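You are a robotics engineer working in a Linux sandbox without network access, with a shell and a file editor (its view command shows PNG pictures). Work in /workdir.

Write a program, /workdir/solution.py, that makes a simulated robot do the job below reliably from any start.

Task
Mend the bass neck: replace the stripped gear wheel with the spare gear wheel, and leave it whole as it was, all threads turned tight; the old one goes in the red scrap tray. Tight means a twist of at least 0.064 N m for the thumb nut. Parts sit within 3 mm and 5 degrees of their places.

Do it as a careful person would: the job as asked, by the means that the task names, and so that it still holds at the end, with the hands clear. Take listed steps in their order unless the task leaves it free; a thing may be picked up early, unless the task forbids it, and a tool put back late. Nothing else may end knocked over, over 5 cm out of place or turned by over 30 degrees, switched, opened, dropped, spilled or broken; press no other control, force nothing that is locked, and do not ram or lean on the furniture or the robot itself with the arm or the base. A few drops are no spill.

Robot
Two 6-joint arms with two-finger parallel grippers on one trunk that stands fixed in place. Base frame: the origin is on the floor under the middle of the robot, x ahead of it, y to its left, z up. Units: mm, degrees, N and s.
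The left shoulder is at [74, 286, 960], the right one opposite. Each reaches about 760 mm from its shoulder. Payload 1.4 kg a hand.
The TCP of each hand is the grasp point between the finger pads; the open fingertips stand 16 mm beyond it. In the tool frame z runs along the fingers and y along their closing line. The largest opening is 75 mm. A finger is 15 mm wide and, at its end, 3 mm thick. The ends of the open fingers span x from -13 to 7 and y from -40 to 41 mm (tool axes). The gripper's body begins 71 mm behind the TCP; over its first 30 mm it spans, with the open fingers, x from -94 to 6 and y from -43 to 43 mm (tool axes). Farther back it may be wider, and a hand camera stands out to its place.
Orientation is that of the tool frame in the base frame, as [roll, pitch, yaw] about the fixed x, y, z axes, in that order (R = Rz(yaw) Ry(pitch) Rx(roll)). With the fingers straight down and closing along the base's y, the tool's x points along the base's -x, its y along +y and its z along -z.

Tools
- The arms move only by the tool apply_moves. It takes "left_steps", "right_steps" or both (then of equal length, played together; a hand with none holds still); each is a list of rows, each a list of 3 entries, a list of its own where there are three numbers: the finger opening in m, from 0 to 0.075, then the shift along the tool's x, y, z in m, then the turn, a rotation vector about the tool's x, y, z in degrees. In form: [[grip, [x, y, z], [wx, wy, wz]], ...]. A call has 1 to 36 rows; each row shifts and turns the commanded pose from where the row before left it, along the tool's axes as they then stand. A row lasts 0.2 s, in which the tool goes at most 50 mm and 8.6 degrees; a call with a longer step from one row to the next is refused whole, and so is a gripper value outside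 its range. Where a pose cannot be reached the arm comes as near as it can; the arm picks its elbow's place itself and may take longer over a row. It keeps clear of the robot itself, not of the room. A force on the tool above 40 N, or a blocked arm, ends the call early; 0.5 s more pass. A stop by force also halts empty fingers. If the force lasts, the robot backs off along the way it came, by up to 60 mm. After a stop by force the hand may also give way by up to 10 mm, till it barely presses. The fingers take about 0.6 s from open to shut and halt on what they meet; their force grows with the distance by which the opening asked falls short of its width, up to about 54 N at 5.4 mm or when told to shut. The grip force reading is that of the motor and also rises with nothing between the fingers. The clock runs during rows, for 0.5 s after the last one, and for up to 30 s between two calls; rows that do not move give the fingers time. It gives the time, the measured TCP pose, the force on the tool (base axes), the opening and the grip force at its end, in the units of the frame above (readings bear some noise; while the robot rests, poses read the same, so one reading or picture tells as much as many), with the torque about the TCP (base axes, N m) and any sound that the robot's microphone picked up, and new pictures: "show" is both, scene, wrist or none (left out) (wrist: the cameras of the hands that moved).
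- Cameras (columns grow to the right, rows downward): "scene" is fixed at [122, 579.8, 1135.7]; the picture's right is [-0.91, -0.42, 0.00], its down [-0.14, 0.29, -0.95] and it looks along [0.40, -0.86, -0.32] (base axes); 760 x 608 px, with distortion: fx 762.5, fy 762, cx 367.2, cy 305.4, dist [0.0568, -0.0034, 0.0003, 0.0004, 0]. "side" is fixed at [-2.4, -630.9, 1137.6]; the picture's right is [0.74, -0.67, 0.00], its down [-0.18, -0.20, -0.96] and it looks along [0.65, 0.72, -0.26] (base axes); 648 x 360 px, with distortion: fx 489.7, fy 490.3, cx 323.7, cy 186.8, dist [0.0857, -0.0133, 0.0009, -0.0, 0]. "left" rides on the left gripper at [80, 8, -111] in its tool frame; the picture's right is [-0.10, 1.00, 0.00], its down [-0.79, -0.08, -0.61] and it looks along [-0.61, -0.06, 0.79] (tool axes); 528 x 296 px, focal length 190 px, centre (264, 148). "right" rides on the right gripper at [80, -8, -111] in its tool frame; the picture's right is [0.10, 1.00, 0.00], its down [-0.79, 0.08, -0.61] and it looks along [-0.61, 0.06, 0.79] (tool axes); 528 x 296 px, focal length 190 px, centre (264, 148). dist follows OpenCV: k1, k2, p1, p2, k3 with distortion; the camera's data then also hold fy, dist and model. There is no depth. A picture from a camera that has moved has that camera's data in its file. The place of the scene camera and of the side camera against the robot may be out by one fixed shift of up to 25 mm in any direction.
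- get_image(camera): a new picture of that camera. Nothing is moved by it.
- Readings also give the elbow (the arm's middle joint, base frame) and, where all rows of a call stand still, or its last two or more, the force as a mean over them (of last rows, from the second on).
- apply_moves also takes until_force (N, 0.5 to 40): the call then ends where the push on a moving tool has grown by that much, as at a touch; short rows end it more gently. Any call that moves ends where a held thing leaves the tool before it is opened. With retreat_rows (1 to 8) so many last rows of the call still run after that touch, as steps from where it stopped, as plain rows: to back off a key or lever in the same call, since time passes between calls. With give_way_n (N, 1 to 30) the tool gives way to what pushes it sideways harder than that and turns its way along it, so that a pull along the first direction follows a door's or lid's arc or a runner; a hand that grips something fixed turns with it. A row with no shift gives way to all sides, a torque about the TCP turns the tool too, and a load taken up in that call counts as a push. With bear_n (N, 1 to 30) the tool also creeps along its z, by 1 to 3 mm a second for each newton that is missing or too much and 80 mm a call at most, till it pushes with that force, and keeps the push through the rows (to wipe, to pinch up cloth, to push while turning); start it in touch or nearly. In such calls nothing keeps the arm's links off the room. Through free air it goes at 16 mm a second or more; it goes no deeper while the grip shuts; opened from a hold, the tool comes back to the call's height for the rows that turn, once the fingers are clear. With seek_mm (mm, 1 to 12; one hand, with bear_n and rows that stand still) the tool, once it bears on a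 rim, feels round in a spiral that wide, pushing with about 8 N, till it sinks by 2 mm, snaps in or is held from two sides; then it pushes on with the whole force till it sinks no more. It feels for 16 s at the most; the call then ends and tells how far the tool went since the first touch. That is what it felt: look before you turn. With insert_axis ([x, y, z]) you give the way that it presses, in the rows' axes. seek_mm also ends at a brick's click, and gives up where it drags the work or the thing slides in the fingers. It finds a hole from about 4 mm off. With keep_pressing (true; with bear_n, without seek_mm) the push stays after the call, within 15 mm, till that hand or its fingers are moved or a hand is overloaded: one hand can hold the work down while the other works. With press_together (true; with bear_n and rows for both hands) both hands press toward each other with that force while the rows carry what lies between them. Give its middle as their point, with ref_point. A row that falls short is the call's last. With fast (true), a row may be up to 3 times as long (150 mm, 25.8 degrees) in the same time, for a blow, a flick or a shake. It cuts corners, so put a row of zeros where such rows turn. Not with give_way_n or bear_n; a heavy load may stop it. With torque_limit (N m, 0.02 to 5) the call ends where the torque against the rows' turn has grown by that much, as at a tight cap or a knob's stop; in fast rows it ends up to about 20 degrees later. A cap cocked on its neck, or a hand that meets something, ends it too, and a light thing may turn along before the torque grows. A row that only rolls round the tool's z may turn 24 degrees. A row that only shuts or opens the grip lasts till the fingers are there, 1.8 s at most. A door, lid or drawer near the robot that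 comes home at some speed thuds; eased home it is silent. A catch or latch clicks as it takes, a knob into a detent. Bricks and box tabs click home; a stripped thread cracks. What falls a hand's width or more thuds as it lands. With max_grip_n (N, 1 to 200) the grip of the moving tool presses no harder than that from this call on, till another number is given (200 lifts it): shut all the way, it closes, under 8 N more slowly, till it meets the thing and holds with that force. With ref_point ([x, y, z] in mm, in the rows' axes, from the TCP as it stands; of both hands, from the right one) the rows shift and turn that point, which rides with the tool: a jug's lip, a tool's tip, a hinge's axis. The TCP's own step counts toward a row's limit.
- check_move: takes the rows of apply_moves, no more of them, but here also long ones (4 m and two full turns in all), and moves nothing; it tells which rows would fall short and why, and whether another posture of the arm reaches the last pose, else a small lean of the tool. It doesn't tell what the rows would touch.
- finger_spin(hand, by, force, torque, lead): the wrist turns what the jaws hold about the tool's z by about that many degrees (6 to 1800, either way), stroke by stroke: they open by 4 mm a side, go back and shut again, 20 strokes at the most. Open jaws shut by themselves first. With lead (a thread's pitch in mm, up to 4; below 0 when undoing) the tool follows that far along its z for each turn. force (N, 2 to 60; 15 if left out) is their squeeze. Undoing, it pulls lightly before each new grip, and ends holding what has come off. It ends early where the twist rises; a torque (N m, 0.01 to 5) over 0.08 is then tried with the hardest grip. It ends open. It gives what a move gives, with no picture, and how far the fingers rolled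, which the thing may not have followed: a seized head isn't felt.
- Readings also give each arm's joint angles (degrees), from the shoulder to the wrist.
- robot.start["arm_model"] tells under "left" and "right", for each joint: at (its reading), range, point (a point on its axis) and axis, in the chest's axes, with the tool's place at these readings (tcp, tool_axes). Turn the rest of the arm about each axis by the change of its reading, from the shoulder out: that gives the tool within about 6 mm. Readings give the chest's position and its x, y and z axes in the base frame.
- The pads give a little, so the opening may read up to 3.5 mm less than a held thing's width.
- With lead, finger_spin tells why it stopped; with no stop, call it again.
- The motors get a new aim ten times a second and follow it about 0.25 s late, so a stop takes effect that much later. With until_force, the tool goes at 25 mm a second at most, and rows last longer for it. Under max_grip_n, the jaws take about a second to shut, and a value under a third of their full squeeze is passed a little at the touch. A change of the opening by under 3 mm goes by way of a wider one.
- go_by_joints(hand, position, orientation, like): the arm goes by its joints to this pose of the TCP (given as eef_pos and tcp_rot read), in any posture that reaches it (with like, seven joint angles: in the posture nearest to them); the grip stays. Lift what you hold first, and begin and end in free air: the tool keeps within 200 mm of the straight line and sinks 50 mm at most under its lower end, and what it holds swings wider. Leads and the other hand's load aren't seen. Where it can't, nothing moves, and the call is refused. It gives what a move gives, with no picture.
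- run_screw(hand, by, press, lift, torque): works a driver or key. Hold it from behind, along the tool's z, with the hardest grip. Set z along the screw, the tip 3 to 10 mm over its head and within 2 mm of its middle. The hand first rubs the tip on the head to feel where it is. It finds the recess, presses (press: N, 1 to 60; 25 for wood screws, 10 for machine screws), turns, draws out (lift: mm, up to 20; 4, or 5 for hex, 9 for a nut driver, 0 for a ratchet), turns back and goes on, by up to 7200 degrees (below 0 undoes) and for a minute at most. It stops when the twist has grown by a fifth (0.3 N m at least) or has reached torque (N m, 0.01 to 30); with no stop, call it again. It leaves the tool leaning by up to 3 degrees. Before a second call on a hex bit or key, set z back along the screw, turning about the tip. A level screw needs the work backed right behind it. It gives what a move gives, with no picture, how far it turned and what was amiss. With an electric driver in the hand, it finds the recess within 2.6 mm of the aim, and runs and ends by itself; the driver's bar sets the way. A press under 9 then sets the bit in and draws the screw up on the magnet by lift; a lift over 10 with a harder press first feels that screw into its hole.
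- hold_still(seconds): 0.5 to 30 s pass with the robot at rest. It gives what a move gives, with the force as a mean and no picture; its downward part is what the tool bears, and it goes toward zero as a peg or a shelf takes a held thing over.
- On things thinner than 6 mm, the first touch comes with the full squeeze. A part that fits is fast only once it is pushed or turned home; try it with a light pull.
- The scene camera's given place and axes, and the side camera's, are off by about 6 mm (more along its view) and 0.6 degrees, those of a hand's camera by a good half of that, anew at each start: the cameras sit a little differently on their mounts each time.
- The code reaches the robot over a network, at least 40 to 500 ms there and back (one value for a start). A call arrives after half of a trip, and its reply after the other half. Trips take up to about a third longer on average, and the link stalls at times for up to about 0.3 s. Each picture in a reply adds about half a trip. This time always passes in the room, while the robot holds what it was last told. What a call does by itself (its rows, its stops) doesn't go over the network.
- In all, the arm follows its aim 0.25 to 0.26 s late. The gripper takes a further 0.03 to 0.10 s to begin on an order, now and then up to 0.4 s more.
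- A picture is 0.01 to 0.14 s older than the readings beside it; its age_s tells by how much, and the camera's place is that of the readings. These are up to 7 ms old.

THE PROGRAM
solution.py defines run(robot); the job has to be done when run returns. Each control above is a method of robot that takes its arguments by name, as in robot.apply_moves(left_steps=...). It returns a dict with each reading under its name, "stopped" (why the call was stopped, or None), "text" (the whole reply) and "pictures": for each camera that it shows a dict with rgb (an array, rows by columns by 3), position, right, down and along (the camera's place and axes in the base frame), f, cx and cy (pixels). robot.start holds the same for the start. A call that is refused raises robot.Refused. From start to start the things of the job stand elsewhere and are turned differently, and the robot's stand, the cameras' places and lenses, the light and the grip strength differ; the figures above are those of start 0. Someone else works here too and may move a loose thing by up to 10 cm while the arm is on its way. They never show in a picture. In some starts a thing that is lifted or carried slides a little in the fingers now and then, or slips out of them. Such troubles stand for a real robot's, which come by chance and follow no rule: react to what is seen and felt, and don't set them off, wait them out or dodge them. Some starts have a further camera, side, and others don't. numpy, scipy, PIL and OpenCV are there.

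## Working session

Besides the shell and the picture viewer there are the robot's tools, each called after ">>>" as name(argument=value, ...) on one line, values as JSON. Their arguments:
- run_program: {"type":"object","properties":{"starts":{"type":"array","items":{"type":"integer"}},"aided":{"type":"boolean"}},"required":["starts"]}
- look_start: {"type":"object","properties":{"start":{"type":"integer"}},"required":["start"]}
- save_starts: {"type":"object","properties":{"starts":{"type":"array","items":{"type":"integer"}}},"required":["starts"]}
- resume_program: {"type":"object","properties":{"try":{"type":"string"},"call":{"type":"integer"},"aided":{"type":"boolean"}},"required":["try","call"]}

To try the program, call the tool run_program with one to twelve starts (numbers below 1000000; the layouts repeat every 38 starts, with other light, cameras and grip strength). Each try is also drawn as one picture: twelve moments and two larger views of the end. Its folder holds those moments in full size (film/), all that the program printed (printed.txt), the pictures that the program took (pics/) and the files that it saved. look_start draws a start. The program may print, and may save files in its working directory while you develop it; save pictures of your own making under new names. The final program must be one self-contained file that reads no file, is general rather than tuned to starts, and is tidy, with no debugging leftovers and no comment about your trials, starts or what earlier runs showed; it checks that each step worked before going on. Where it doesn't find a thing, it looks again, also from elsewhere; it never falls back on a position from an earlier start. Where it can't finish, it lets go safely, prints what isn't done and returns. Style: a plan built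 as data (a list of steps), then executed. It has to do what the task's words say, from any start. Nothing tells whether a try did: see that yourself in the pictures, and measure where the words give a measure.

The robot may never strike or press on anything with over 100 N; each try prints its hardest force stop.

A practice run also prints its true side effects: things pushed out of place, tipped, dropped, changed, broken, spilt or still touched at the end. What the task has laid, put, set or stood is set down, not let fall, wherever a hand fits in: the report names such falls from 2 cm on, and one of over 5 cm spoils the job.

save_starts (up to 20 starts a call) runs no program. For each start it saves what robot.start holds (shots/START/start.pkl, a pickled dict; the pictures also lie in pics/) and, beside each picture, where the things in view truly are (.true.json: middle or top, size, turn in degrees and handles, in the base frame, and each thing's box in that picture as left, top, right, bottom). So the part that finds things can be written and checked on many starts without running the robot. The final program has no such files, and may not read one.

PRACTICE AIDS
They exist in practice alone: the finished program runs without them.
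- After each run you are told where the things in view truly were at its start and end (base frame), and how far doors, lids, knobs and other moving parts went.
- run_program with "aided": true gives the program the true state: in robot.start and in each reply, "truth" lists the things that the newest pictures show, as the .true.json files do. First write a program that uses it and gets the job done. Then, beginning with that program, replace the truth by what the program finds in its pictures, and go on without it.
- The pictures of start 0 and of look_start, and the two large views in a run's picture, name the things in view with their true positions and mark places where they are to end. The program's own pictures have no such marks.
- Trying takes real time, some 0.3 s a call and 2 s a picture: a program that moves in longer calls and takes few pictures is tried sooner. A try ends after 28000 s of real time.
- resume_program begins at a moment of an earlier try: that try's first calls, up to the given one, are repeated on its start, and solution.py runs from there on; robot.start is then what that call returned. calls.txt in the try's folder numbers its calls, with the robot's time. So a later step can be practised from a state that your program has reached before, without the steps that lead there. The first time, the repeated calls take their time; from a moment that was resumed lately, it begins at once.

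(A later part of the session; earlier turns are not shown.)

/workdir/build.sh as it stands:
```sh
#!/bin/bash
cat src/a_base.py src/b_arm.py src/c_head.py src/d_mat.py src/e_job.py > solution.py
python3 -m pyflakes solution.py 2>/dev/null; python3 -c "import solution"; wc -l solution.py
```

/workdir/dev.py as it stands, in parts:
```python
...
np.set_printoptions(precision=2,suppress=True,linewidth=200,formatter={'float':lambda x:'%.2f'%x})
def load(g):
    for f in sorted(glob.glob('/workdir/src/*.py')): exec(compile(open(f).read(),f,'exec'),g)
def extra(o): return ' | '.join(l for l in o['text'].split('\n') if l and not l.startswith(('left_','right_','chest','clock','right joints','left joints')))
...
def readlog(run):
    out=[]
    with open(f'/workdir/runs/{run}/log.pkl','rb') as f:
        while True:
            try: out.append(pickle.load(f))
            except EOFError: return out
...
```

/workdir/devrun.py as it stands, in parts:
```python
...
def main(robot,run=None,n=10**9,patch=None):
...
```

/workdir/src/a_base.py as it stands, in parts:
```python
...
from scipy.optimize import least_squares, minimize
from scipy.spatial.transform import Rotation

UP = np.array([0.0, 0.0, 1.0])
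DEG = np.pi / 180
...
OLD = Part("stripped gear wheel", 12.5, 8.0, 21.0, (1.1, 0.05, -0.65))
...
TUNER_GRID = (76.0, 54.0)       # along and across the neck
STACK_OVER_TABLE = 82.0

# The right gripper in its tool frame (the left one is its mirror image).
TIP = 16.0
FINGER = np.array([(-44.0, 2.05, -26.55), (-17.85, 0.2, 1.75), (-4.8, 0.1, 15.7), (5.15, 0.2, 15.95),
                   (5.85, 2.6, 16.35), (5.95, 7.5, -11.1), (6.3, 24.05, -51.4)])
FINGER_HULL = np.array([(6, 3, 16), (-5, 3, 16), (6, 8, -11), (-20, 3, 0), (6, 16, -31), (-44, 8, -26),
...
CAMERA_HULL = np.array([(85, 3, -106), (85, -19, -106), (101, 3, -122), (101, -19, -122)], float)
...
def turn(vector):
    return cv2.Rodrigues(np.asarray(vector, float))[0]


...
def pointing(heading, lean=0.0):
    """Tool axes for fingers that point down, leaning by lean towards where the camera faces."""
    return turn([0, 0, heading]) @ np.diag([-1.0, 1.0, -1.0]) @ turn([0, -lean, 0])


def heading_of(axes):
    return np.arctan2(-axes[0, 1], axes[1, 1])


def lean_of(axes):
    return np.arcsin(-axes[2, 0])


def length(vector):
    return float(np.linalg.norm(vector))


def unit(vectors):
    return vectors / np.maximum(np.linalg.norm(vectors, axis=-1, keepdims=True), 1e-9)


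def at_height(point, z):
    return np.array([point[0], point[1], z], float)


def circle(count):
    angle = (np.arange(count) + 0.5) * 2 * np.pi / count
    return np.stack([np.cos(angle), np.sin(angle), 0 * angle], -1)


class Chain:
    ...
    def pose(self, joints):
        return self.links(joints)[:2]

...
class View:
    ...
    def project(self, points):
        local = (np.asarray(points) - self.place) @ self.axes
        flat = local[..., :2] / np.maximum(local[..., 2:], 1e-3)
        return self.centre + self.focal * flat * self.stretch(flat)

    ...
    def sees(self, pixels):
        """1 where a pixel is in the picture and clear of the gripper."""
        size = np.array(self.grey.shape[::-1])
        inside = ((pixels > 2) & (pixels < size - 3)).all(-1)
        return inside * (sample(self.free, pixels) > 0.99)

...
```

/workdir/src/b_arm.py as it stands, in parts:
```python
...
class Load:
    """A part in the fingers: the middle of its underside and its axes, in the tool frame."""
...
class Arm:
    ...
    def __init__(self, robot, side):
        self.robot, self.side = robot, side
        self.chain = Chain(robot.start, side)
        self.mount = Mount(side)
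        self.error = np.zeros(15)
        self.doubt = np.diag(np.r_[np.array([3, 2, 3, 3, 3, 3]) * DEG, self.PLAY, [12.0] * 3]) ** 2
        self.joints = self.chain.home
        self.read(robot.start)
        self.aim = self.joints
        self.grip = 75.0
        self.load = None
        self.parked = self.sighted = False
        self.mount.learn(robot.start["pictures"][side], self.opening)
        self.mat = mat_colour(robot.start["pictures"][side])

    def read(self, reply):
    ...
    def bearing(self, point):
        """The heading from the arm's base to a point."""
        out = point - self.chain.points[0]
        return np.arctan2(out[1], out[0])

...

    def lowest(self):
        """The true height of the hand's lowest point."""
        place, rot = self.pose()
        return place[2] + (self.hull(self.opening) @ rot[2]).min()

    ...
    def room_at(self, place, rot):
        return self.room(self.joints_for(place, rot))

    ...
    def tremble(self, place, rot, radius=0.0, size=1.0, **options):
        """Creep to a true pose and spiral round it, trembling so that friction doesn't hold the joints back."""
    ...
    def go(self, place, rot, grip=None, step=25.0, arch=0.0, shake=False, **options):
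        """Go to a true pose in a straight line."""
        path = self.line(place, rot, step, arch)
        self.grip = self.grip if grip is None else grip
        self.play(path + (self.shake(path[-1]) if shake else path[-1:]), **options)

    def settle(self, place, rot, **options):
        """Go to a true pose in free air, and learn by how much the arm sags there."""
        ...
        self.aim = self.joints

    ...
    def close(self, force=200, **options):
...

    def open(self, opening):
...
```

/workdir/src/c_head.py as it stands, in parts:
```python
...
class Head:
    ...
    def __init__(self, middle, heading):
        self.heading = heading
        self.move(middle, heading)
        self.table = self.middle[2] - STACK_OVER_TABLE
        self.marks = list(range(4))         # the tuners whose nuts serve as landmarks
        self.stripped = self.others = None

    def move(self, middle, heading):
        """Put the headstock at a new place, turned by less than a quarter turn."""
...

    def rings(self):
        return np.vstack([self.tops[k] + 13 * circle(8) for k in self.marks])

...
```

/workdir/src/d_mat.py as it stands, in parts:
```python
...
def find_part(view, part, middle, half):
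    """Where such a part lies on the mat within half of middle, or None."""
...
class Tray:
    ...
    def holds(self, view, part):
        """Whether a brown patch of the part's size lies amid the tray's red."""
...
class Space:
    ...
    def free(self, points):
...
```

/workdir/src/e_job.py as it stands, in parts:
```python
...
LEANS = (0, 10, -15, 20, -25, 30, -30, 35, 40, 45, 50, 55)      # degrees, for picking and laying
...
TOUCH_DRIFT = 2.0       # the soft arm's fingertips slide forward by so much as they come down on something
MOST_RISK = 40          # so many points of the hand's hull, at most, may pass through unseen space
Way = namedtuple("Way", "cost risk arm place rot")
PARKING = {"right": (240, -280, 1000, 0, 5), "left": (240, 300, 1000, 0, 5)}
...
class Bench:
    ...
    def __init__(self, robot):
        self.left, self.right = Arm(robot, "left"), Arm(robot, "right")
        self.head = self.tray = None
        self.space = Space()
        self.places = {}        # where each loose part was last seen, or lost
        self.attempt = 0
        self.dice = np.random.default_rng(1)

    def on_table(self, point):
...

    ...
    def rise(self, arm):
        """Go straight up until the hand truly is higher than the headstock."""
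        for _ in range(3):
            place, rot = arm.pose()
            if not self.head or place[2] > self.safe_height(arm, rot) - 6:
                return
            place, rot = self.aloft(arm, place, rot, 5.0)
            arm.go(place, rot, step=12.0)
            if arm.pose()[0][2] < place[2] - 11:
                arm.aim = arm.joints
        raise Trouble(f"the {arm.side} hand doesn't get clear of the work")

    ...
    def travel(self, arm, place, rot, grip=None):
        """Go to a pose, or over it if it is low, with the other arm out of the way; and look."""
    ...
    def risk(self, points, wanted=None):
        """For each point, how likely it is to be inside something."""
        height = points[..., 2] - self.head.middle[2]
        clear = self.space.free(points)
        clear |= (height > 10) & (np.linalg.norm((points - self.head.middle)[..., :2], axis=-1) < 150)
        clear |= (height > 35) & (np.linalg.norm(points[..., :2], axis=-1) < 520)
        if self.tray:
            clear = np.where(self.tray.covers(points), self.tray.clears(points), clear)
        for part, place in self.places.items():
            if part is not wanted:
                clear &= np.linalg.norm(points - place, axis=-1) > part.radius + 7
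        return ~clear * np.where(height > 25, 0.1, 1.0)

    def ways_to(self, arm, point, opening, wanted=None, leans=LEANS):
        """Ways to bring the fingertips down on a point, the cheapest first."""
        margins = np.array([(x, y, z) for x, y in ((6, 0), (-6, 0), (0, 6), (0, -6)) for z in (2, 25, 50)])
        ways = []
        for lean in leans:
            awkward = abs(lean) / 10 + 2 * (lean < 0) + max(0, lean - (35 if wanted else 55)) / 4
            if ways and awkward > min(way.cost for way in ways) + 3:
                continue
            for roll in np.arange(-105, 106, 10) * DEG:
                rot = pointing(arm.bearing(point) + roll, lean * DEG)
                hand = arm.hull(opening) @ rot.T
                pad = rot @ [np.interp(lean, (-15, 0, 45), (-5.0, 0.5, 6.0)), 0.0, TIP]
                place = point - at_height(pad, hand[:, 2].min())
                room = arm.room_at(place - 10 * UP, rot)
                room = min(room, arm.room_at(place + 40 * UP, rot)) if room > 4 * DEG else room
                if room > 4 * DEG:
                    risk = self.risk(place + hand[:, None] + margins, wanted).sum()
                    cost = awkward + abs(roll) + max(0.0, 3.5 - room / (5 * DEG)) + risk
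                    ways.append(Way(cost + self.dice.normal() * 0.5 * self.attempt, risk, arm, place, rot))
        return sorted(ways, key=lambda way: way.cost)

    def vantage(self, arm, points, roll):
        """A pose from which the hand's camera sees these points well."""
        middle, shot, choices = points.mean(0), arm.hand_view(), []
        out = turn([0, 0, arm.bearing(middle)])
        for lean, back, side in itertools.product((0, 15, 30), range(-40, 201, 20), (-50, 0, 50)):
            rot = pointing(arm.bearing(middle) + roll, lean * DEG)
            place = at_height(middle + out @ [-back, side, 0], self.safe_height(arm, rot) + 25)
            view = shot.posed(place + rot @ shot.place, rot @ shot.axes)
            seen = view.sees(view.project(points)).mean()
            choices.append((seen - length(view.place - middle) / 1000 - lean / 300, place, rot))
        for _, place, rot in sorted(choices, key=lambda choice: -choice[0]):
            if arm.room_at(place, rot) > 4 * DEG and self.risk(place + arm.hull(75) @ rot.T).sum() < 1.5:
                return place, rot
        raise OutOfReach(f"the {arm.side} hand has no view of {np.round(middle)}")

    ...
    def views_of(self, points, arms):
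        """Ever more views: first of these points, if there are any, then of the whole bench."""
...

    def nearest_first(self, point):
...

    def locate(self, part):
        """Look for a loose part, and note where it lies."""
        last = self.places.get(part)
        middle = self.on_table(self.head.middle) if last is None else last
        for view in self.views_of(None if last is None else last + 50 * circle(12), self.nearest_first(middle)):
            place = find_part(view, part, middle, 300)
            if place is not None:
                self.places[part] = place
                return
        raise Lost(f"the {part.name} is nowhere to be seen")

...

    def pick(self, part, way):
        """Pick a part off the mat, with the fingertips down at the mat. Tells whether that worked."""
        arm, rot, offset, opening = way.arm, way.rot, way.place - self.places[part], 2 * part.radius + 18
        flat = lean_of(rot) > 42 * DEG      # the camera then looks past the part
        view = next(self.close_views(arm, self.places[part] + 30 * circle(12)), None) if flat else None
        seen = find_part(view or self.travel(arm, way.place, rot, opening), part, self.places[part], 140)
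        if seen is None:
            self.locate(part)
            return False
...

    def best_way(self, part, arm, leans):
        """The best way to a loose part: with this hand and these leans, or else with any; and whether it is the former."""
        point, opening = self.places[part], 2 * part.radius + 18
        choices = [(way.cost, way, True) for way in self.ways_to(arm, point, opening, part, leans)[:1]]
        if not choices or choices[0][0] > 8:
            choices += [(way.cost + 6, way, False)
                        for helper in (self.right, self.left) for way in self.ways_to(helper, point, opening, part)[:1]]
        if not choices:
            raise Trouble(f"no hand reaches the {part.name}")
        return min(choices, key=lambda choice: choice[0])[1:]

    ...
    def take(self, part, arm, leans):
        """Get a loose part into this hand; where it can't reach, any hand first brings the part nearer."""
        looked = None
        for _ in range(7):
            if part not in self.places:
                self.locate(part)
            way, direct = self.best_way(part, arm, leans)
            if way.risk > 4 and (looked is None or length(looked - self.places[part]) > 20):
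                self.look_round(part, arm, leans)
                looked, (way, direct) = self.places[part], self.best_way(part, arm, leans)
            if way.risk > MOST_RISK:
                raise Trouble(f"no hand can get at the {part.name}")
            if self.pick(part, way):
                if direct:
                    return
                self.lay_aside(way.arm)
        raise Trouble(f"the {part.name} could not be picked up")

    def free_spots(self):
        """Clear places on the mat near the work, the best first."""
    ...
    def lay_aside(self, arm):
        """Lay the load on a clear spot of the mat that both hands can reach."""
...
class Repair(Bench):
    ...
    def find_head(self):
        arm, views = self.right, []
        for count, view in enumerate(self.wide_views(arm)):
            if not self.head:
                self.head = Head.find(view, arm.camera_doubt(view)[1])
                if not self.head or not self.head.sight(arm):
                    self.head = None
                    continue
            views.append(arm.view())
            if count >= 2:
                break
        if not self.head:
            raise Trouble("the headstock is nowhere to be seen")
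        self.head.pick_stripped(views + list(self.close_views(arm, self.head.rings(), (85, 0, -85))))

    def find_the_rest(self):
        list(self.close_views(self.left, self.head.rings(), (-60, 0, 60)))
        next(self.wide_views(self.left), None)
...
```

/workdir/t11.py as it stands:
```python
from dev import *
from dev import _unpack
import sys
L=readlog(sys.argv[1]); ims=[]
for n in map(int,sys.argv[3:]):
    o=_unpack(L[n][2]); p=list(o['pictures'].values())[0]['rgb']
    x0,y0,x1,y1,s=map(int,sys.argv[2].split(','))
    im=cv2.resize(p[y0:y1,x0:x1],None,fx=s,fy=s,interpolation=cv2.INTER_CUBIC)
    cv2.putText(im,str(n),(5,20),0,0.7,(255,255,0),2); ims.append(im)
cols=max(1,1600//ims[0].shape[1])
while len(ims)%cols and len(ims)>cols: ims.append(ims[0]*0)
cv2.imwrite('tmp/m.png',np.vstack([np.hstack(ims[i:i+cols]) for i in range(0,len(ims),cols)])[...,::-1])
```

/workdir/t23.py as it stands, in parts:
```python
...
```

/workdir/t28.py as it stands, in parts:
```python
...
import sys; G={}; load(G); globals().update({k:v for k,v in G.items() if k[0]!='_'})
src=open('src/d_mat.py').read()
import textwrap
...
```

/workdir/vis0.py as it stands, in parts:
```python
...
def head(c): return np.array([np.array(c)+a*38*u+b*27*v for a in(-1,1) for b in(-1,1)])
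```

View /workdir/tmp/m.png

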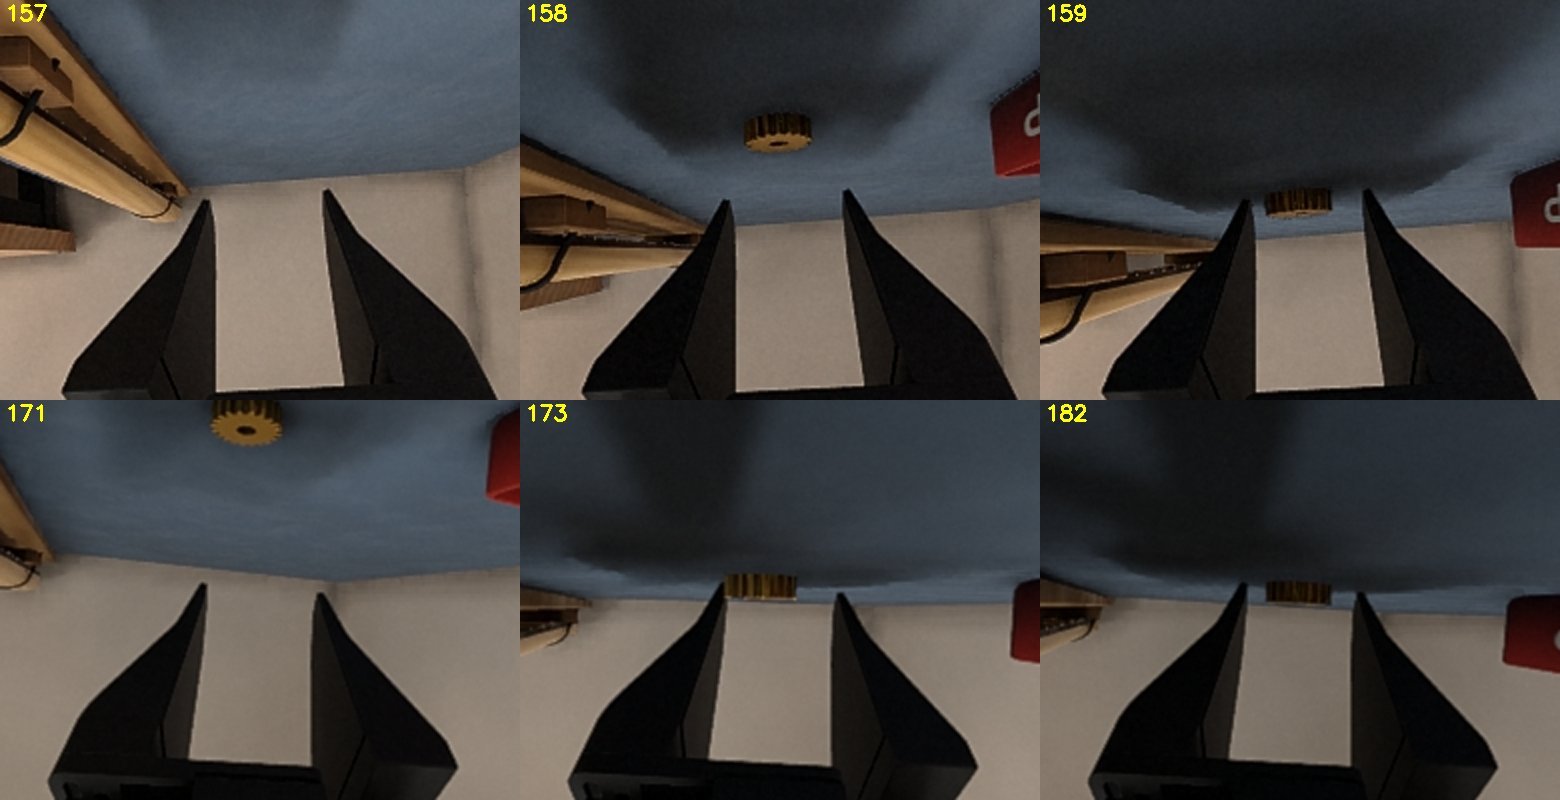

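```bash
cd /workdir && python3 t11.py 028_start140 0,0,528,296,1 144 157 168 401 402 403 && python3 t23.py 028_start140 154 2>&1 | tail -32 | cut -c1-150
```

```text
Traceback (most recent call last):
  File "/workdir/t11.py", line 6, in <module>
    o=_unpack(L[n][2]); p=list(o['pictures'].values())[0]['rgb']
                          ~~~~~~~~~~~~~~~~~~~~~~~~~~~~^^^
IndexError: list index out of range
```

View /workdir/tmp/m.png

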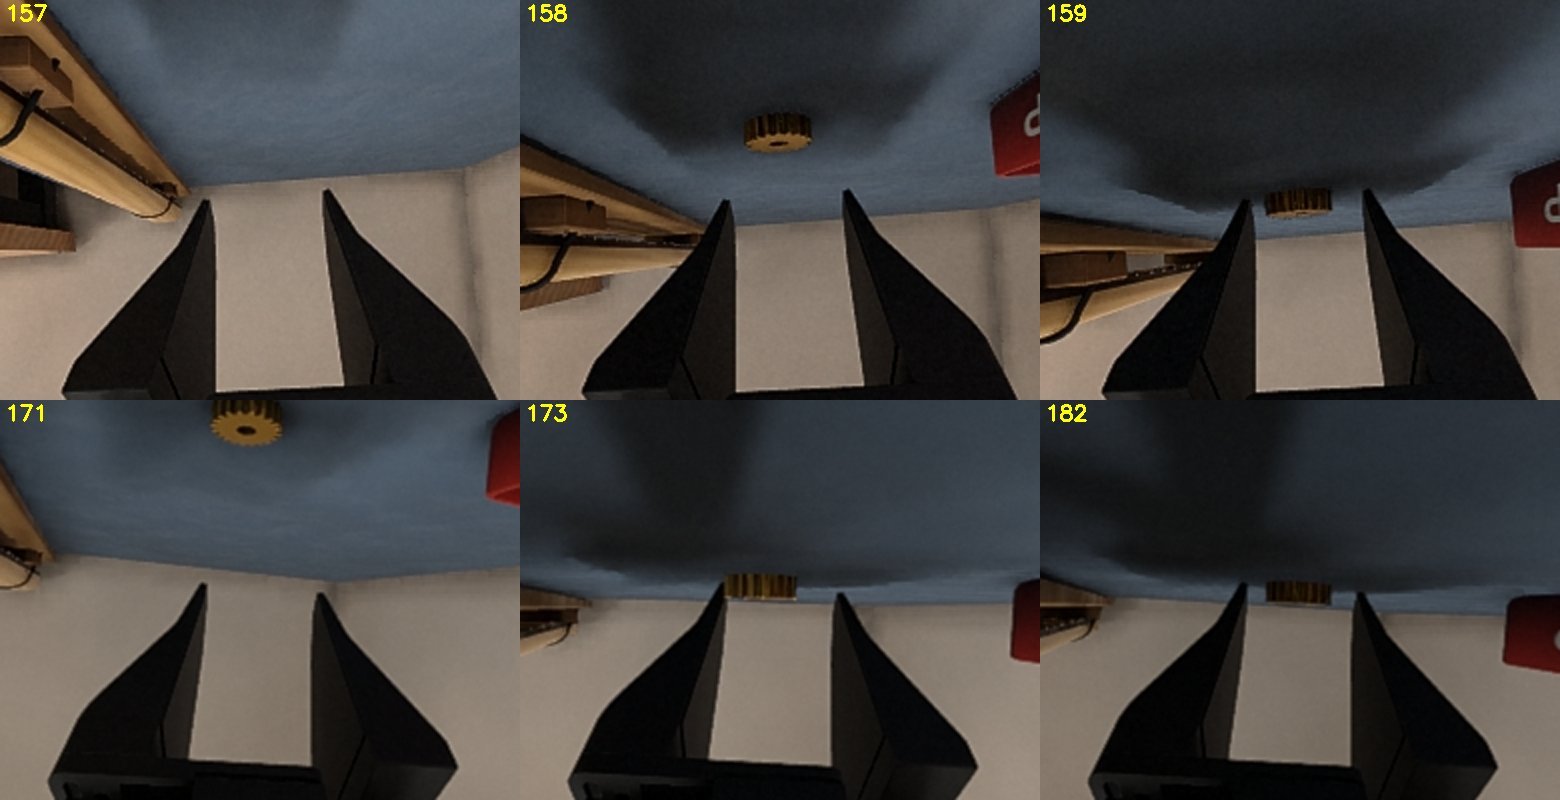

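```bash
cd /workdir && rm tmp/m.png; sed -i "s/^    o=_unpack(L\[n\]\[2\]);/    n=next(k for k in range(n,len(L)) if L[k][2]['pictures']); o=_unpack(L[n][2]);/" t11.py && python3 t11.py 028_start140 0,0,528,296,1 144 157 168 401 402 403 && echo ok; python3 t23.py 028_start140 154 2>&1 | tail -32 | cut -c1-150
```

```text
ok
left [-50.42 -46.58 -82.00] [10, 20, 30]
  l 20 h-118 cost 3.1 risk 0.0 [0, 0, 0, 0, 0, 0, 0, 0, 0, 0, 0, 0, 0, 0, 0, 0, 0, 0, 0, 0, 0, 0, 0, 0, 0, 0, 0, 0, 0]
  l 10 h-58 cost 9.1 risk 8.0 [0, 0, 0, 0, 0, 0, 0, 2, 0, 0, 0, 0, 0, 0, 0, 0, 2, 0, 4, 0, 0, 0, 0, 0, 0, 0, 0, 0, 0]
  l 30 h-108 cost 12.0 risk 8.0 [0, 0, 0, 0, 0, 0, 0, 0, 0, 0, 0, 0, 0, 0, 0, 0, 6, 0, 0, 0, 0, 2, 0, 0, 0, 0, 0, 0, 0]
left [-50.42 -46.58 -82.00] [10, 20, 30]
  l 20 h-118 cost 3.1 risk 0.0 [0, 0, 0, 0, 0, 0, 0, 0, 0, 0, 0, 0, 0, 0, 0, 0, 0, 0, 0, 0, 0, 0, 0, 0, 0, 0, 0, 0, 0]
  l 10 h-58 cost 9.1 risk 8.0 [0, 0, 0, 0, 0, 0, 0, 2, 0, 0, 0, 0, 0, 0, 0, 0, 2, 0, 4, 0, 0, 0, 0, 0, 0, 0, 0, 0, 0]
  l 30 h-108 cost 12.0 risk 8.0 [0, 0, 0, 0, 0, 0, 0, 0, 0, 0, 0, 0, 0, 0, 0, 0, 6, 0, 0, 0, 0, 2, 0, 0, 0, 0, 0, 0, 0]
end of log 155
```

View /workdir/tmp/m.png

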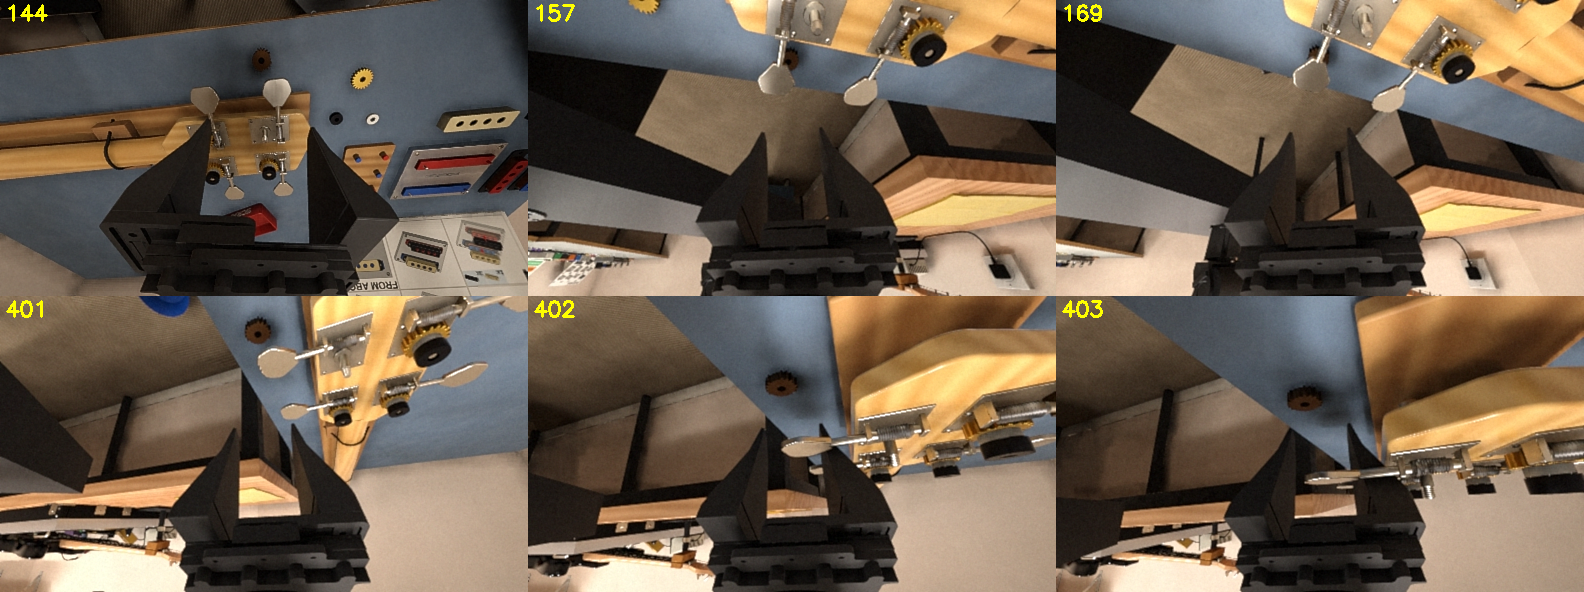

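```bash
cd /workdir && rm -f tmp/m.png; cat > t29.py <<'E'
# top-down maps in the head frame at several heights (median of the views)
import sys; from devrun import *
j=main(None,sys.argv[1],int(sys.argv[2]),patch=lambda G,r,j:G.update(print=lambda *a:None))
globals().update({k:v for k,v in G.items() if k[0]!='_'}); from builtins import print
H=j.head; R=turn([0,0,H.heading]); print(H.middle,H.heading/DEG,H.stripped,(H.work-H.middle)@R,len(j.space.views))
line=np.arange(-140,140,0.55); out=[]
for z in map(float,sys.argv[3].split(',')):
    P=H.middle+np.stack(np.broadcast_arrays(line[None],line[::-1,None],z),-1)@R.T; ims=[]
    for v,_ in j.space.views:
        px=np.clip(v.project(P),-1e4,1e4).astype(np.float32); im=cv2.remap(v.rgb,px,None,cv2.INTER_LINEAR); im[v.sees(px)<1]=np.nan; ims.append(im)
    im=np.nan_to_num(np.nanmedian(ims,0)).astype(np.uint8).copy()
    for g in range(-120,121,20):
        k=int((g+140)/.55); im[::6,k]=(0,255,0); im[len(line)-1-k,::6]=(0,255,0)
        if g%40==0: cv2.putText(im,str(g),(k,12),0,.4,(255,255,0)); cv2.putText(im,str(g),(0,len(line)-1-k),0,.4,(255,255,0))
    cv2.putText(im,'z%d'%z,(440,500),0,.6,(255,255,255)); out.append(im)
cv2.imwrite('tmp/m.png',np.hstack(out)[...,::-1])
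E
python3 -W ignore t29.py 028_start140 26 -17,-26,-70
```

```text
end of log 27
[453.43 -57.91 821.52] -43.97696981133216 0 [-38.00 -27.00 0.00] 10
```

View /workdir/tmp/m.png

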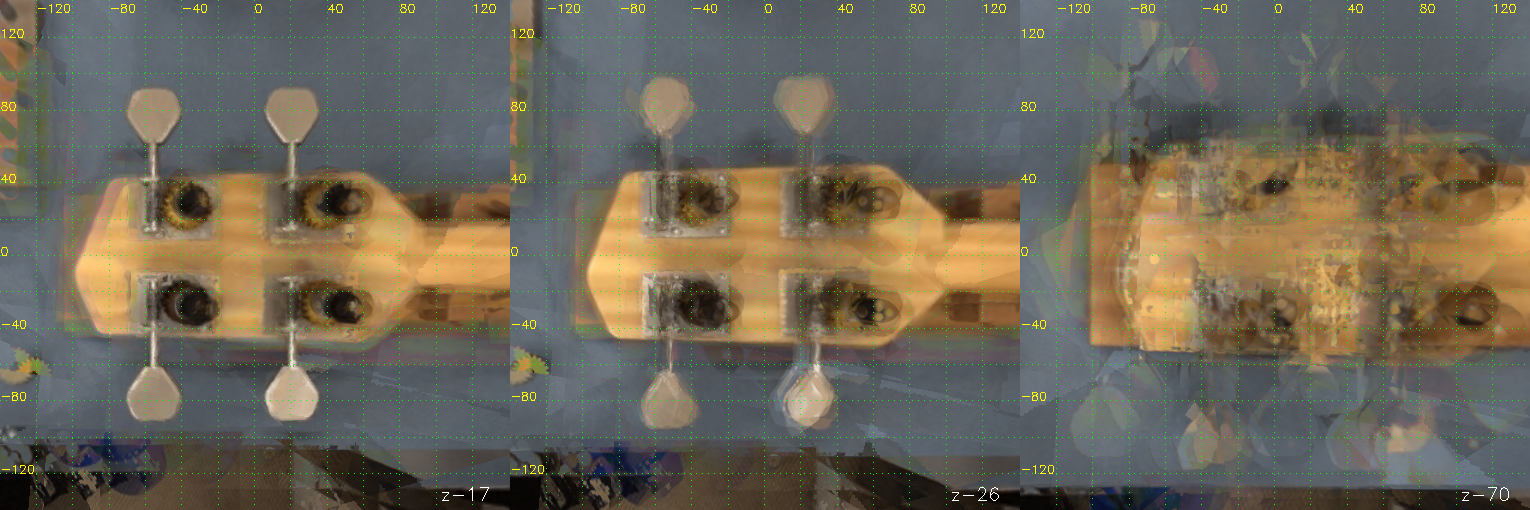

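```bash
cd /workdir && python3 - <<'E'
def sub(f,a,b,n=1):
    s=open(f).read(); assert s.count(a)==n,(f,a,s.count(a)); open(f,'w').write(s.replace(a,b))
A,B,C,D,J='src/a_base.py','src/b_arm.py','src/c_head.py','src/d_mat.py','src/e_job.py'
sub(A,'from scipy.spatial.transform import Rotation\n','from scipy.spatial import ConvexHull\nfrom scipy.spatial.transform import Rotation\n')
sub(A,'''STACK_OVER_TABLE = 82.0
''','''STACK_OVER_TABLE = 82.0

# Half of the headstock, from the middle of the stacks' tops, with x towards its end.
HEAD_RIM = np.array([(98, 0, -26), (82, 45, -26), (10, 46, -26), (-57, 47, -26), (-90, 17, -26)], float)
KEYS, KEY_RADIUS = np.array([(55, 78, -17), (-21, 78, -17)], float), 15.0
''')
sub(C,'''        self.stripped = self.others = None
''','''        self.stripped = self.others = None
        self.end = 1                        # 1 if the headstock's end lies ahead along the heading, else -1
''')
sub(C,'''    def rings(self):
''','''    def both_halves(self, points, end):
        whole = np.vstack([points * (end, side, 1) for side in (1, -1)])
        return self.middle + whole @ turn([0, 0, self.heading]).T

    def find_end(self, space):
        """The keys are where no camera has seen through to the mat."""
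        paddles = np.vstack([key + 0.5 * KEY_RADIUS * circle(8) for key in KEYS])
        self.end = min((1, -1), key=lambda end: space.free(self.both_halves(paddles, end)).sum())

    def gap(self, pieces, path, rot):
        """How near convex pieces (their planes, in the tool frame) come to the headstock and its keys on a path."""
        rim = np.linspace(HEAD_RIM[:-1], HEAD_RIM[1:], 7).reshape(-1, 3)
        keys = [key + np.vstack([KEY_RADIUS * circle(10), (0, -1.5 * KEY_RADIUS, 0)]) for key in KEYS]
        points = np.vstack([self.both_halves(np.vstack([rim] + keys), self.end)] + [top + 9 * circle(6) for top in self.tops])
        points = (points - path[:, None]).reshape(-1, 3) @ rot
        return min((points @ planes[:, :3].T + planes[:, 3]).max(1).min() for planes in pieces)

    def rings(self):
''')
sub(B,'''    def lowest(self):
''','''    def pieces(self, opening):
        """The planes of two convex bodies that hold the hand: the gripper, and the camera on its bracket."""
        hull, count = self.hull(opening), len(CAMERA_HULL) + 1
        bracket = np.vstack([hull[-count:], hull[-count:] * [0, 1, 1]])
        return [ConvexHull(points).equations for points in (hull[:-count], bracket)]

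    def lowest(self):
''')
sub(B,'''        self.load = None
        self.parked''','''        self.load = None
        self.way_out = None     # a pose to go by before rising, where something hangs over the fingertips
        self.parked''')
sub(J,'''Way = namedtuple("Way", "cost risk arm place rot")''','''Way = namedtuple("Way", "cost risk arm place rot door")     # door: whence the hand comes for the last bit''')
sub(J,'''        self.attempt = 0
''','''        self.failed = []        # the ways that didn't lead to a part
        self.attempt = 0
''')
sub(J,'''        for _ in range(3):
            place, rot = arm.pose()
            if not self.head or''','''        way_out, arm.way_out = arm.way_out, None
        if way_out:
            arm.go(*way_out, step=6.0)
        for _ in range(3):
            place, rot = arm.pose()
            if not self.head or''')
s=open(J).read()
i=s.index('    def ways_to(self'); k=s.index('    def vantage(')
s=s[:i]+'''    def way_risk(self, arm, opening, pieces, place, rot, door, wanted):
        """How much stands in the hand's way, as it comes down by the door to this place."""
        margins = np.array([(6, 0, 0), (-6, 0, 0), (0, 6, 0), (0, -6, 0)])
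        stops = place + np.array([2 * UP, door, door + 25 * UP])
        risk = self.risk((arm.hull(opening) @ rot.T)[:, None, None] + stops[:, None] + margins, wanted).sum()
        path = place + np.vstack([0 * UP, np.linspace(HOVER * UP, door, 4), np.linspace(door, door + 70 * UP, 12)])
        return risk + 8 * max(0.0, 6 - self.head.gap(pieces, path, rot))

    def ways_to(self, arm, point, opening, wanted=None, leans=LEANS):
        """Ways to bring the fingertips down on a point, the cheapest first."""
        ways, pieces = [], arm.pieces(opening)
        for lean in leans:
            awkward = abs(lean) / 10 + 2 * (lean < 0) + max(0, lean - (35 if wanted else 55)) / 4
            if ways and awkward > min(way.cost for way in ways) + 3:
                continue
            for roll in np.arange(-105, 106, 10) * DEG:
                rot = pointing(arm.bearing(point) + roll, lean * DEG)
                pad = rot @ [np.interp(lean, (-15, 0, 45), (-5.0, 0.5, 6.0)), 0.0, TIP]
                place = point - at_height(pad, (arm.hull(opening) @ rot[2]).min())
                door = 25 * UP + (lean * at_height(rot[:, 0], 0) * 1.3 if wanted and lean < 0 else 0)
                room = arm.room_at(place - 10 * UP, rot)
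                room = min(room, arm.room_at(place + door + 15 * UP, rot)) if room > 4 * DEG else room
                if room > 4 * DEG:
                    risk = self.way_risk(arm, opening, pieces, place, rot, door, wanted)
                    tried = sum(way.arm is arm and length(way.place - place) < 25 and length(way.rot - rot) < 0.7
                                for way in self.failed)
                    cost = awkward + abs(roll) + max(0.0, 3.5 - room / (5 * DEG)) + risk + 2.5 * tried
                    ways.append(Way(cost + self.dice.normal() * 0.5 * self.attempt, risk, arm, place, rot, door))
        return sorted(ways, key=lambda way: way.cost)

'''+s[k:]
i=s.index('    def pick(self'); k=s.index('    def best_way(')
s=s[:i]+'''    def approach(self, part, way, opening):
        """Bring the hand to the door of a way. Tells whether it got there, with the part still in its place."""
        arm, rot, planned = way.arm, way.rot, self.places[part]
        door = way.place + way.door - planned
        seen = find_part(self.travel(arm, planned + door, rot, opening), part, planned, 140)
        hidden = seen is None
        if hidden:
            self.locate(part, arm)
        else:
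            self.places[part] = seen
        if length(self.places[part] - planned) > (20 if hidden else 12):
            return False
        door = door + self.places[part]
        if hidden:
            self.travel(arm, door, rot, opening)
        arm.settle(door, rot, step=15.0, show="wrist")
        if length(arm.pose()[0] - door) > 12:
            return False
        seen = self.glimpse(arm, part, self.places[part])
        if seen is None:
            return hidden or not self.looks_down(arm, self.places[part])
        moved, self.places[part] = length(seen - self.places[part]), seen
        return moved < 8

    @staticmethod
    def looks_down(arm, point):
        """Whether the hand's camera looks at a point steeply enough to tell how far away it is."""
        return unit(arm.view().place - point)[2] > 0.55

    def glimpse(self, arm, part, point):
        """Where the part lies near a point, if the hand's camera can tell."""
        return find_part(arm.view(), part, point, 20) if self.looks_down(arm, point) else None

    def pick(self, part, way):
        """Pick a part off the mat, with the fingertips down at the mat. Tells whether that worked."""
        arm, rot, offset, opening = way.arm, way.rot, way.place - self.places[part], 2 * part.radius + 18
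        if not self.approach(part, way, opening):
            return False
        place, sideways = self.places[part], length(way.door[:2]) > 0
        goal = place + offset - 7 * UP + TOUCH_DRIFT * at_height(rot[:, 0], 0)
        arm.way_out = (place + offset + way.door, rot) if sideways else None
        for again in range(4):
            if again or sideways:
                arm.tremble(goal + (7 + HOVER) * UP, rot)
            arm.tremble(goal, rot, show="wrist")
            if arm.lowest() > self.head.table + 12:
                return False
            seen = self.glimpse(arm, part, at_height(place, arm.lowest()))
            place = place if seen is None else seen
            miss = at_height(place + offset - arm.pose()[0], 0)
            if (np.abs(miss @ rot[:, :2]) < (2.2, 4.5)).all():
                break
            goal = goal + miss
        arm.close()
        if not arm.holds(part):
            arm.open(opening)
            return False
        arm.load = Load(part, at_height(place, arm.lowest()), arm.pose())
        del self.places[part]
        return True

'''+s[k:]
open(J,'w').write(s)
sub(J,'''MOST_RISK = 40 ''','''HOVER = 9.0             # the height of the fingertips before they touch down
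MOST_RISK = 40 ''')
sub(J,'''    def locate(self, part):
        """Look for a loose part, and note where it lies."""
        last = self.places.get(part)
        middle = self.on_table(self.head.middle) if last is None else last
        for view in self.views_of(None if last is None else last + 50 * circle(12), self.nearest_first(middle)):
''','''    def locate(self, part, first=None):
        """Look for a loose part, and note where it lies."""
        last = self.places.get(part)
        middle = self.on_table(self.head.middle) if last is None else last
        arms = sorted(self.nearest_first(middle), key=lambda arm: arm is not first)
        for view in self.views_of(None if last is None else last + 50 * circle(12), arms):
''')
sub(J,'''                if direct:
                    return
                self.lay_aside(way.arm)
''','''                if direct:
                    return
                self.lay_aside(way.arm)
            else:
                self.failed.append(way)
''')
sub(J,'''(85, 0, -85))))

    def find_the_rest''','''(85, 0, -85))))
        self.head.find_end(self.space)

    def find_the_rest''')
E
cat > t30.py <<'E'
# best way for a part on a grid round the headstock, with the views of a run's first calls
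import sys; from devrun import *
j=main(None,sys.argv[1],int(sys.argv[2]),patch=lambda G,r,j:G.update(print=lambda *a:None))
globals().update({k:v for k,v in G.items() if k[0]!='_'}); from builtins import print
H=j.head; R=turn([0,0,H.heading]); print('end',H.end,H.heading/DEG,len(j.space.views)); j.places={}
for y in map(float,sys.argv[3].split(',')):
    row='%4d '%y
    for x in (130,100,80,55,35,17,-5,-21,-50):
        p=j.on_table(H.middle+R@np.array([x,y,0])*H.end); j.places[OLD]=p
        w=sorted(j.ways_to(j.left,p,43,OLD)[:1]+j.ways_to(j.right,p,43,OLD)[:1],key=lambda w:w.cost)
        row+=' %s%3d/%4d r%-3d'%(w[0].arm.side[0],round(lean_of(w[0].rot)/DEG),heading_of(w[0].rot)/DEG,w[0].risk) if w else ' none          '
    print(row,flush=True)
E
time (OMP_NUM_THREADS=1 python3 t30.py 028_start140 22 120,100,85,70 & OMP_NUM_THREADS=1 python3 t30.py 028_start140 22 -120,-100,-85,-70 > tmp/o.txt; wait; cat tmp/o.txt)
```

```text
end of log 23
end -1 -43.97696981133216 10
 120  r-25/  63 r14  r-30/  88 r33  r-30/ 104 r81  l 10/-141 r117 l 20/-110 r114 l 30/ -80 r149 r 40/  30 r150 r-30/ -51 r136 r-25/ -15 r99 
 100  r-15/  63 r0   r-30/  88 r13  r-30/ 115 r35  r-30/ 121 r106 l 10/ -98 r130 r 55/  45 r167 r 55/  11 r142 r-30/ -40 r102 r-15/ -34 r60 
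  85  r  0/  63 r2   r-25/ 108 r10  r-30/ 125 r42  r-25/ 141 r147 l-25/-146 r187 r 30/ -44 r197 r-30/ -67 r192 r-30/ -69 r98  r  0/ -83 r51 
  70  r  0/  73 r5   r-30/ 118 r12  r-30/ 135 r40  r-30/ 141 r193 l-30/-145 r235 l 35/-125 r243 r-30/ -76 r224 r-30/ -78 r150 r-15/ -82 r76 
end of log 23
end -1 -43.97696981133216 10
-120  l  0/ -20 r0   l  0/  28 r0   l  0/  47 r0   l  0/  66 r0   l  0/  76 r3   l 55/-104 r11  l 45/ -84 r0   l 55/ -95 r0   l 55/ -85 r19 
-100  l 20/ -62 r2   l 10/  76 r0   l  0/  75 r0   l-15/  64 r0   l-25/  74 r0   l-30/  73 r2   l 55/ -96 r21  l 55/ -97 r81  r 20/  -5 r90 
 -85  r 20/ 112 r1   r 10/ 119 r0   l-15/  73 r2   l-30/  62 r0   l-30/  72 r32  l-30/  72 r90  l 55/ -98 r113 l 55/ -98 r175 r 20/ -26 r162
 -70  l 35/ -76 r0   r 10/ 109 r3   l-30/  71 r14  l-30/  71 r68  l-30/  70 r128 l-30/  70 r178 l 50/ -59 r226 r 20/  46 r282 r 20/ -26 r243
real	1m58.864s
user	3m40.093s
sys	0m1.022s
```

```bash
cd /workdir && python3 - <<'E'
def sub(f,a,b,n=1):
    s=open(f).read(); assert s.count(a)==n,(f,a,s.count(a)); open(f,'w').write(s.replace(a,b))
A,B,C,D,J='src/a_base.py','src/b_arm.py','src/c_head.py','src/d_mat.py','src/e_job.py'
sub(C,'''    def gap(self, pieces''','''    def beside(self, points):
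        """Which points lie near the headstock, but not over the board that the neck is tied to."""
        along, across, _ = np.moveaxis((points - self.middle) @ turn([0, 0, self.heading]), -1, 0)
        return (np.hypot(along, across) < 220) & ((np.abs(across) > BOARD[1]) | (self.end * along > BOARD[0]))

    def gap(self, pieces''')
sub(A,'''KEYS, KEY_RADIUS = ''','''BOARD = (102.0, 53.0)
KEYS, KEY_RADIUS = ''')
sub(J,'''        clear = self.space.free(points)
''','''        likely = np.where(self.head.beside(points) & (points[..., 2] > self.head.table + 35), 0.04, 1.0)
        clear = self.space.free(points)
''')
sub(J,"return ~clear * np.where(height > 25, 0.1, 1.0)","return ~clear * np.minimum(likely, np.where(height > 25, 0.1, 1.0))")
E
sed -i 's/for x in (130,100,80,55,35,17,-5,-21,-50)/for x in (100,80,55,35,17,-5,-21,-50)/' t30.py
time (OMP_NUM_THREADS=1 python3 t30.py 028_start140 22 110,95 & OMP_NUM_THREADS=1 python3 t30.py 028_start140 22 80,68 > tmp/o.txt; wait; cat tmp/o.txt)
```

```text
end of log 23
end -1 -43.97696981133216 10
 110  r-30/  88 r5   r-30/ 105 r10  l  0/-110 r15  l  0/-139 r11  l-15/-159 r78  l 50/   1 r64  r-15/ -80 r41  r 10/ -85 r15 
  95  r  0/ 108 r4   r  0/ 145 r12  l-15/-138 r41  l-15/-148 r74  l-30/-157 r96  r-30/ -77 r91  r-30/ -50 r38  r  0/ -74 r5  
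end of log 23
end -1 -43.97696981133216 10
  80  r-30/ 118 r5   r-30/ 135 r31  l-30/-156 r72  l-30/-156 r121 l-30/-156 r161 r-30/ -77 r141 r-30/ -79 r48  r-15/ -73 r18 
  68  r  0/ 148 r13  r-30/ 135 r31  l-30/-155 r140 l-30/-144 r167 r 55/  46 r213 r-30/ -76 r186 r-30/ -78 r115 r-15/ -82 r35 
real	0m58.778s
user	1m51.136s
sys	0m0.819s
```

```bash
cd /workdir && cat > t31.py <<'E'
# loose parts that changed place on the mat without being held
from dev import *
import sys
for run in sys.argv[1:]:
    L=readlog(run); T={}; held=set(); last={}
    for l in open(f'runs/{run}/trace.txt'):
        if l[0]=='#':
            w=l.split(); T[int(w[0][1:])]=w[2]+' '+'>'.join(w[3].split('>')[1:5])+' '+w[1]
    since={}
    for n,e in enumerate(L):
        if 'close' in T.get(n,'') and 'close_v' not in T[n] or e[1].get('max_grip_n'): since={k:True for k in since}
        if not e[2].get('pictures'): continue
        for t in e[2].get('truth',[]):
            c=np.array(t.get('centre',t.get('top'))); nm=t['name']
            if c[2]>760 or nm not in('thumb nut','nylon thrust washer','spare gear wheel','stripped gear wheel','red scrap tray'): continue
            if nm in last and np.linalg.norm(last[nm][0]-c)>25 and np.linalg.norm(last[nm][0]-c)<125 and (n-last[nm][1]<4 or not since[nm] or 'spare' in nm): print(run,'#%d-%d'%(last[nm][1],n),T.get(n,''),nm,last[nm][0][:2].astype(int),c[:2].astype(int),'d%.0f'%np.linalg.norm(last[nm][0]-c))
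            last[nm]=(c,n); since[nm]=False
E
ls runs | grep -E '^02[2378]' | xargs -P 2 -n 6 python3 t31.py | sort
```

```text
023_start104 #145-146 l take>pick>settle>go t528 spare gear wheel [294 -46] [ 352 -110] d86
023_start108 #149-150 l take>pick>settle>go t572 spare gear wheel [539  93] [593 161] d87
023_start78 #139-140 l take>pick>settle>go t494 stripped gear wheel [274  17] [217  44] d63
023_start95 #140-141 l take>pick>settle>go t486 stripped gear wheel [271  22] [206  65] d78
023_start97 #154-155 l take>pick>settle>go t604 spare gear wheel [502  56] [515 149] d94
027_start101 #154-164 r take>pick>travel>settle t591 spare gear wheel [222  32] [317  74] d104
027_start95 #159-164  spare gear wheel [631 -46] [656 -69] d34
028_start132 #153-154 r take>pick>settle>go t587 spare gear wheel [289  82] [227 102] d65
028_start132 #160-170 r take>pick>travel>settle t662 spare gear wheel [227 102] [318  75] d95
028_start134 #173-174 r take>pick>settle>go t650 nylon thrust washer [327  69] [247 126] d98
028_start140 #137-138 l take>pick>settle>go t510 stripped gear wheel [310 -44] [ 353 -107] d76
028_start143 #141-142 l take>pick>settle>go t528 stripped gear wheel [354  24] [347  53] d30
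028_start144 #157-167 r take>pick>travel>settle t678 spare gear wheel [252 121] [329  71] d92
```

```bash
cd /workdir && sed -i "s#glob.glob('/workdir/src/\*.py')#glob.glob((src or os.environ.get('SRC','/workdir/src'))+'/*.py')#; s/^def load(g):/def load(g,src=None):/" dev.py && cat > t32.py <<'E'
# state of an old run, planned on by the present source
import sys; from devrun import *
j=main(None,sys.argv[1],int(sys.argv[2]),patch=lambda G,r,j:G.update(print=lambda *a:None))
N={}; load(N,'/workdir/src'); globals().update({k:v for k,v in N.items() if k[0]!='_'}); from builtins import print
j.__class__=Repair; j.left.__class__=j.right.__class__=Arm; H=j.head; H.__class__=Head; H.find_end(j.space); j.failed=[]; j.attempt=0
R=turn([0,0,H.heading]); print('end',H.end,len(j.space.views)); j.places={}
for y in map(float,sys.argv[3].split(',')):
    row='%4d '%y
    for x in (80,55,42,30,17,0,-21,-45):
        p=j.on_table(H.middle+R@np.array([x,y,0])*H.end); j.places[OLD]=p
        w=sorted(j.ways_to(j.left,p,43,OLD)[:1]+j.ways_to(j.right,p,43,OLD)[:1],key=lambda w:w.cost)
        if not w: row+=' none'; continue
        w=w[0]; path=w.place+np.vstack([0*UP,np.linspace(HOVER*UP,w.door,4),np.linspace(w.door,w.door+70*UP,12)])
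        row+=' %s%3d/%4d r%-3dg%-3d'%(w.arm.side[0],round(lean_of(w.rot)/DEG),heading_of(w.rot)/DEG,w.risk,H.gap(w.arm.pieces(43),path,w.rot))
    print(row,flush=True)
E
export SRC=/workdir/old/src_v4 OMP_NUM_THREADS=1; time (python3 t32.py 028_start140 154 110,95 & python3 t32.py 028_start140 154 82,70 > tmp/o.txt; wait; cat tmp/o.txt)
```

```text
end of log 155
end -1 25
 110  r-25/ 115 r4  g9   l  0/-110 r7  g9   l  0/-149 r7  g7   l  0/-149 r20 g4   l-15/-159 r64 g2   l 45/  10 r64 g4   r-15/ -80 r28 g8   r 10/ -84 r3  g8  
  95  r  0/ 145 r7  g6   r-30/ 141 r28 g5   l-15/-148 r58 g2   l-30/-157 r73 g8   l-30/-157 r79 g4   l-30/-157 r76 g4   r-30/ -50 r17 g5   r  0/ -83 r0  g9  
end of log 155
end -1 25
  82  r-30/ 135 r6  g8   l-30/-156 r62 g7   l-30/-146 r66 g5   l-25/-146 r110g-1  l-30/-156 r141g-4  l-25/-156 r133g-6  r-30/ -79 r31 g6   r-15/ -82 r13 g10 
  70  r-30/ 135 r16 g5   l-30/-155 r121g-2  l-30/-145 r141g-4  l-25/-145 r176g-12 l-30/-155 r204g-13 l-15/-154 r159g-13 r-30/ -78 r97 g-1  r-25/ -81 r31 g9  
real	1m52.498s
user	3m40.930s
sys	0m1.405s
```

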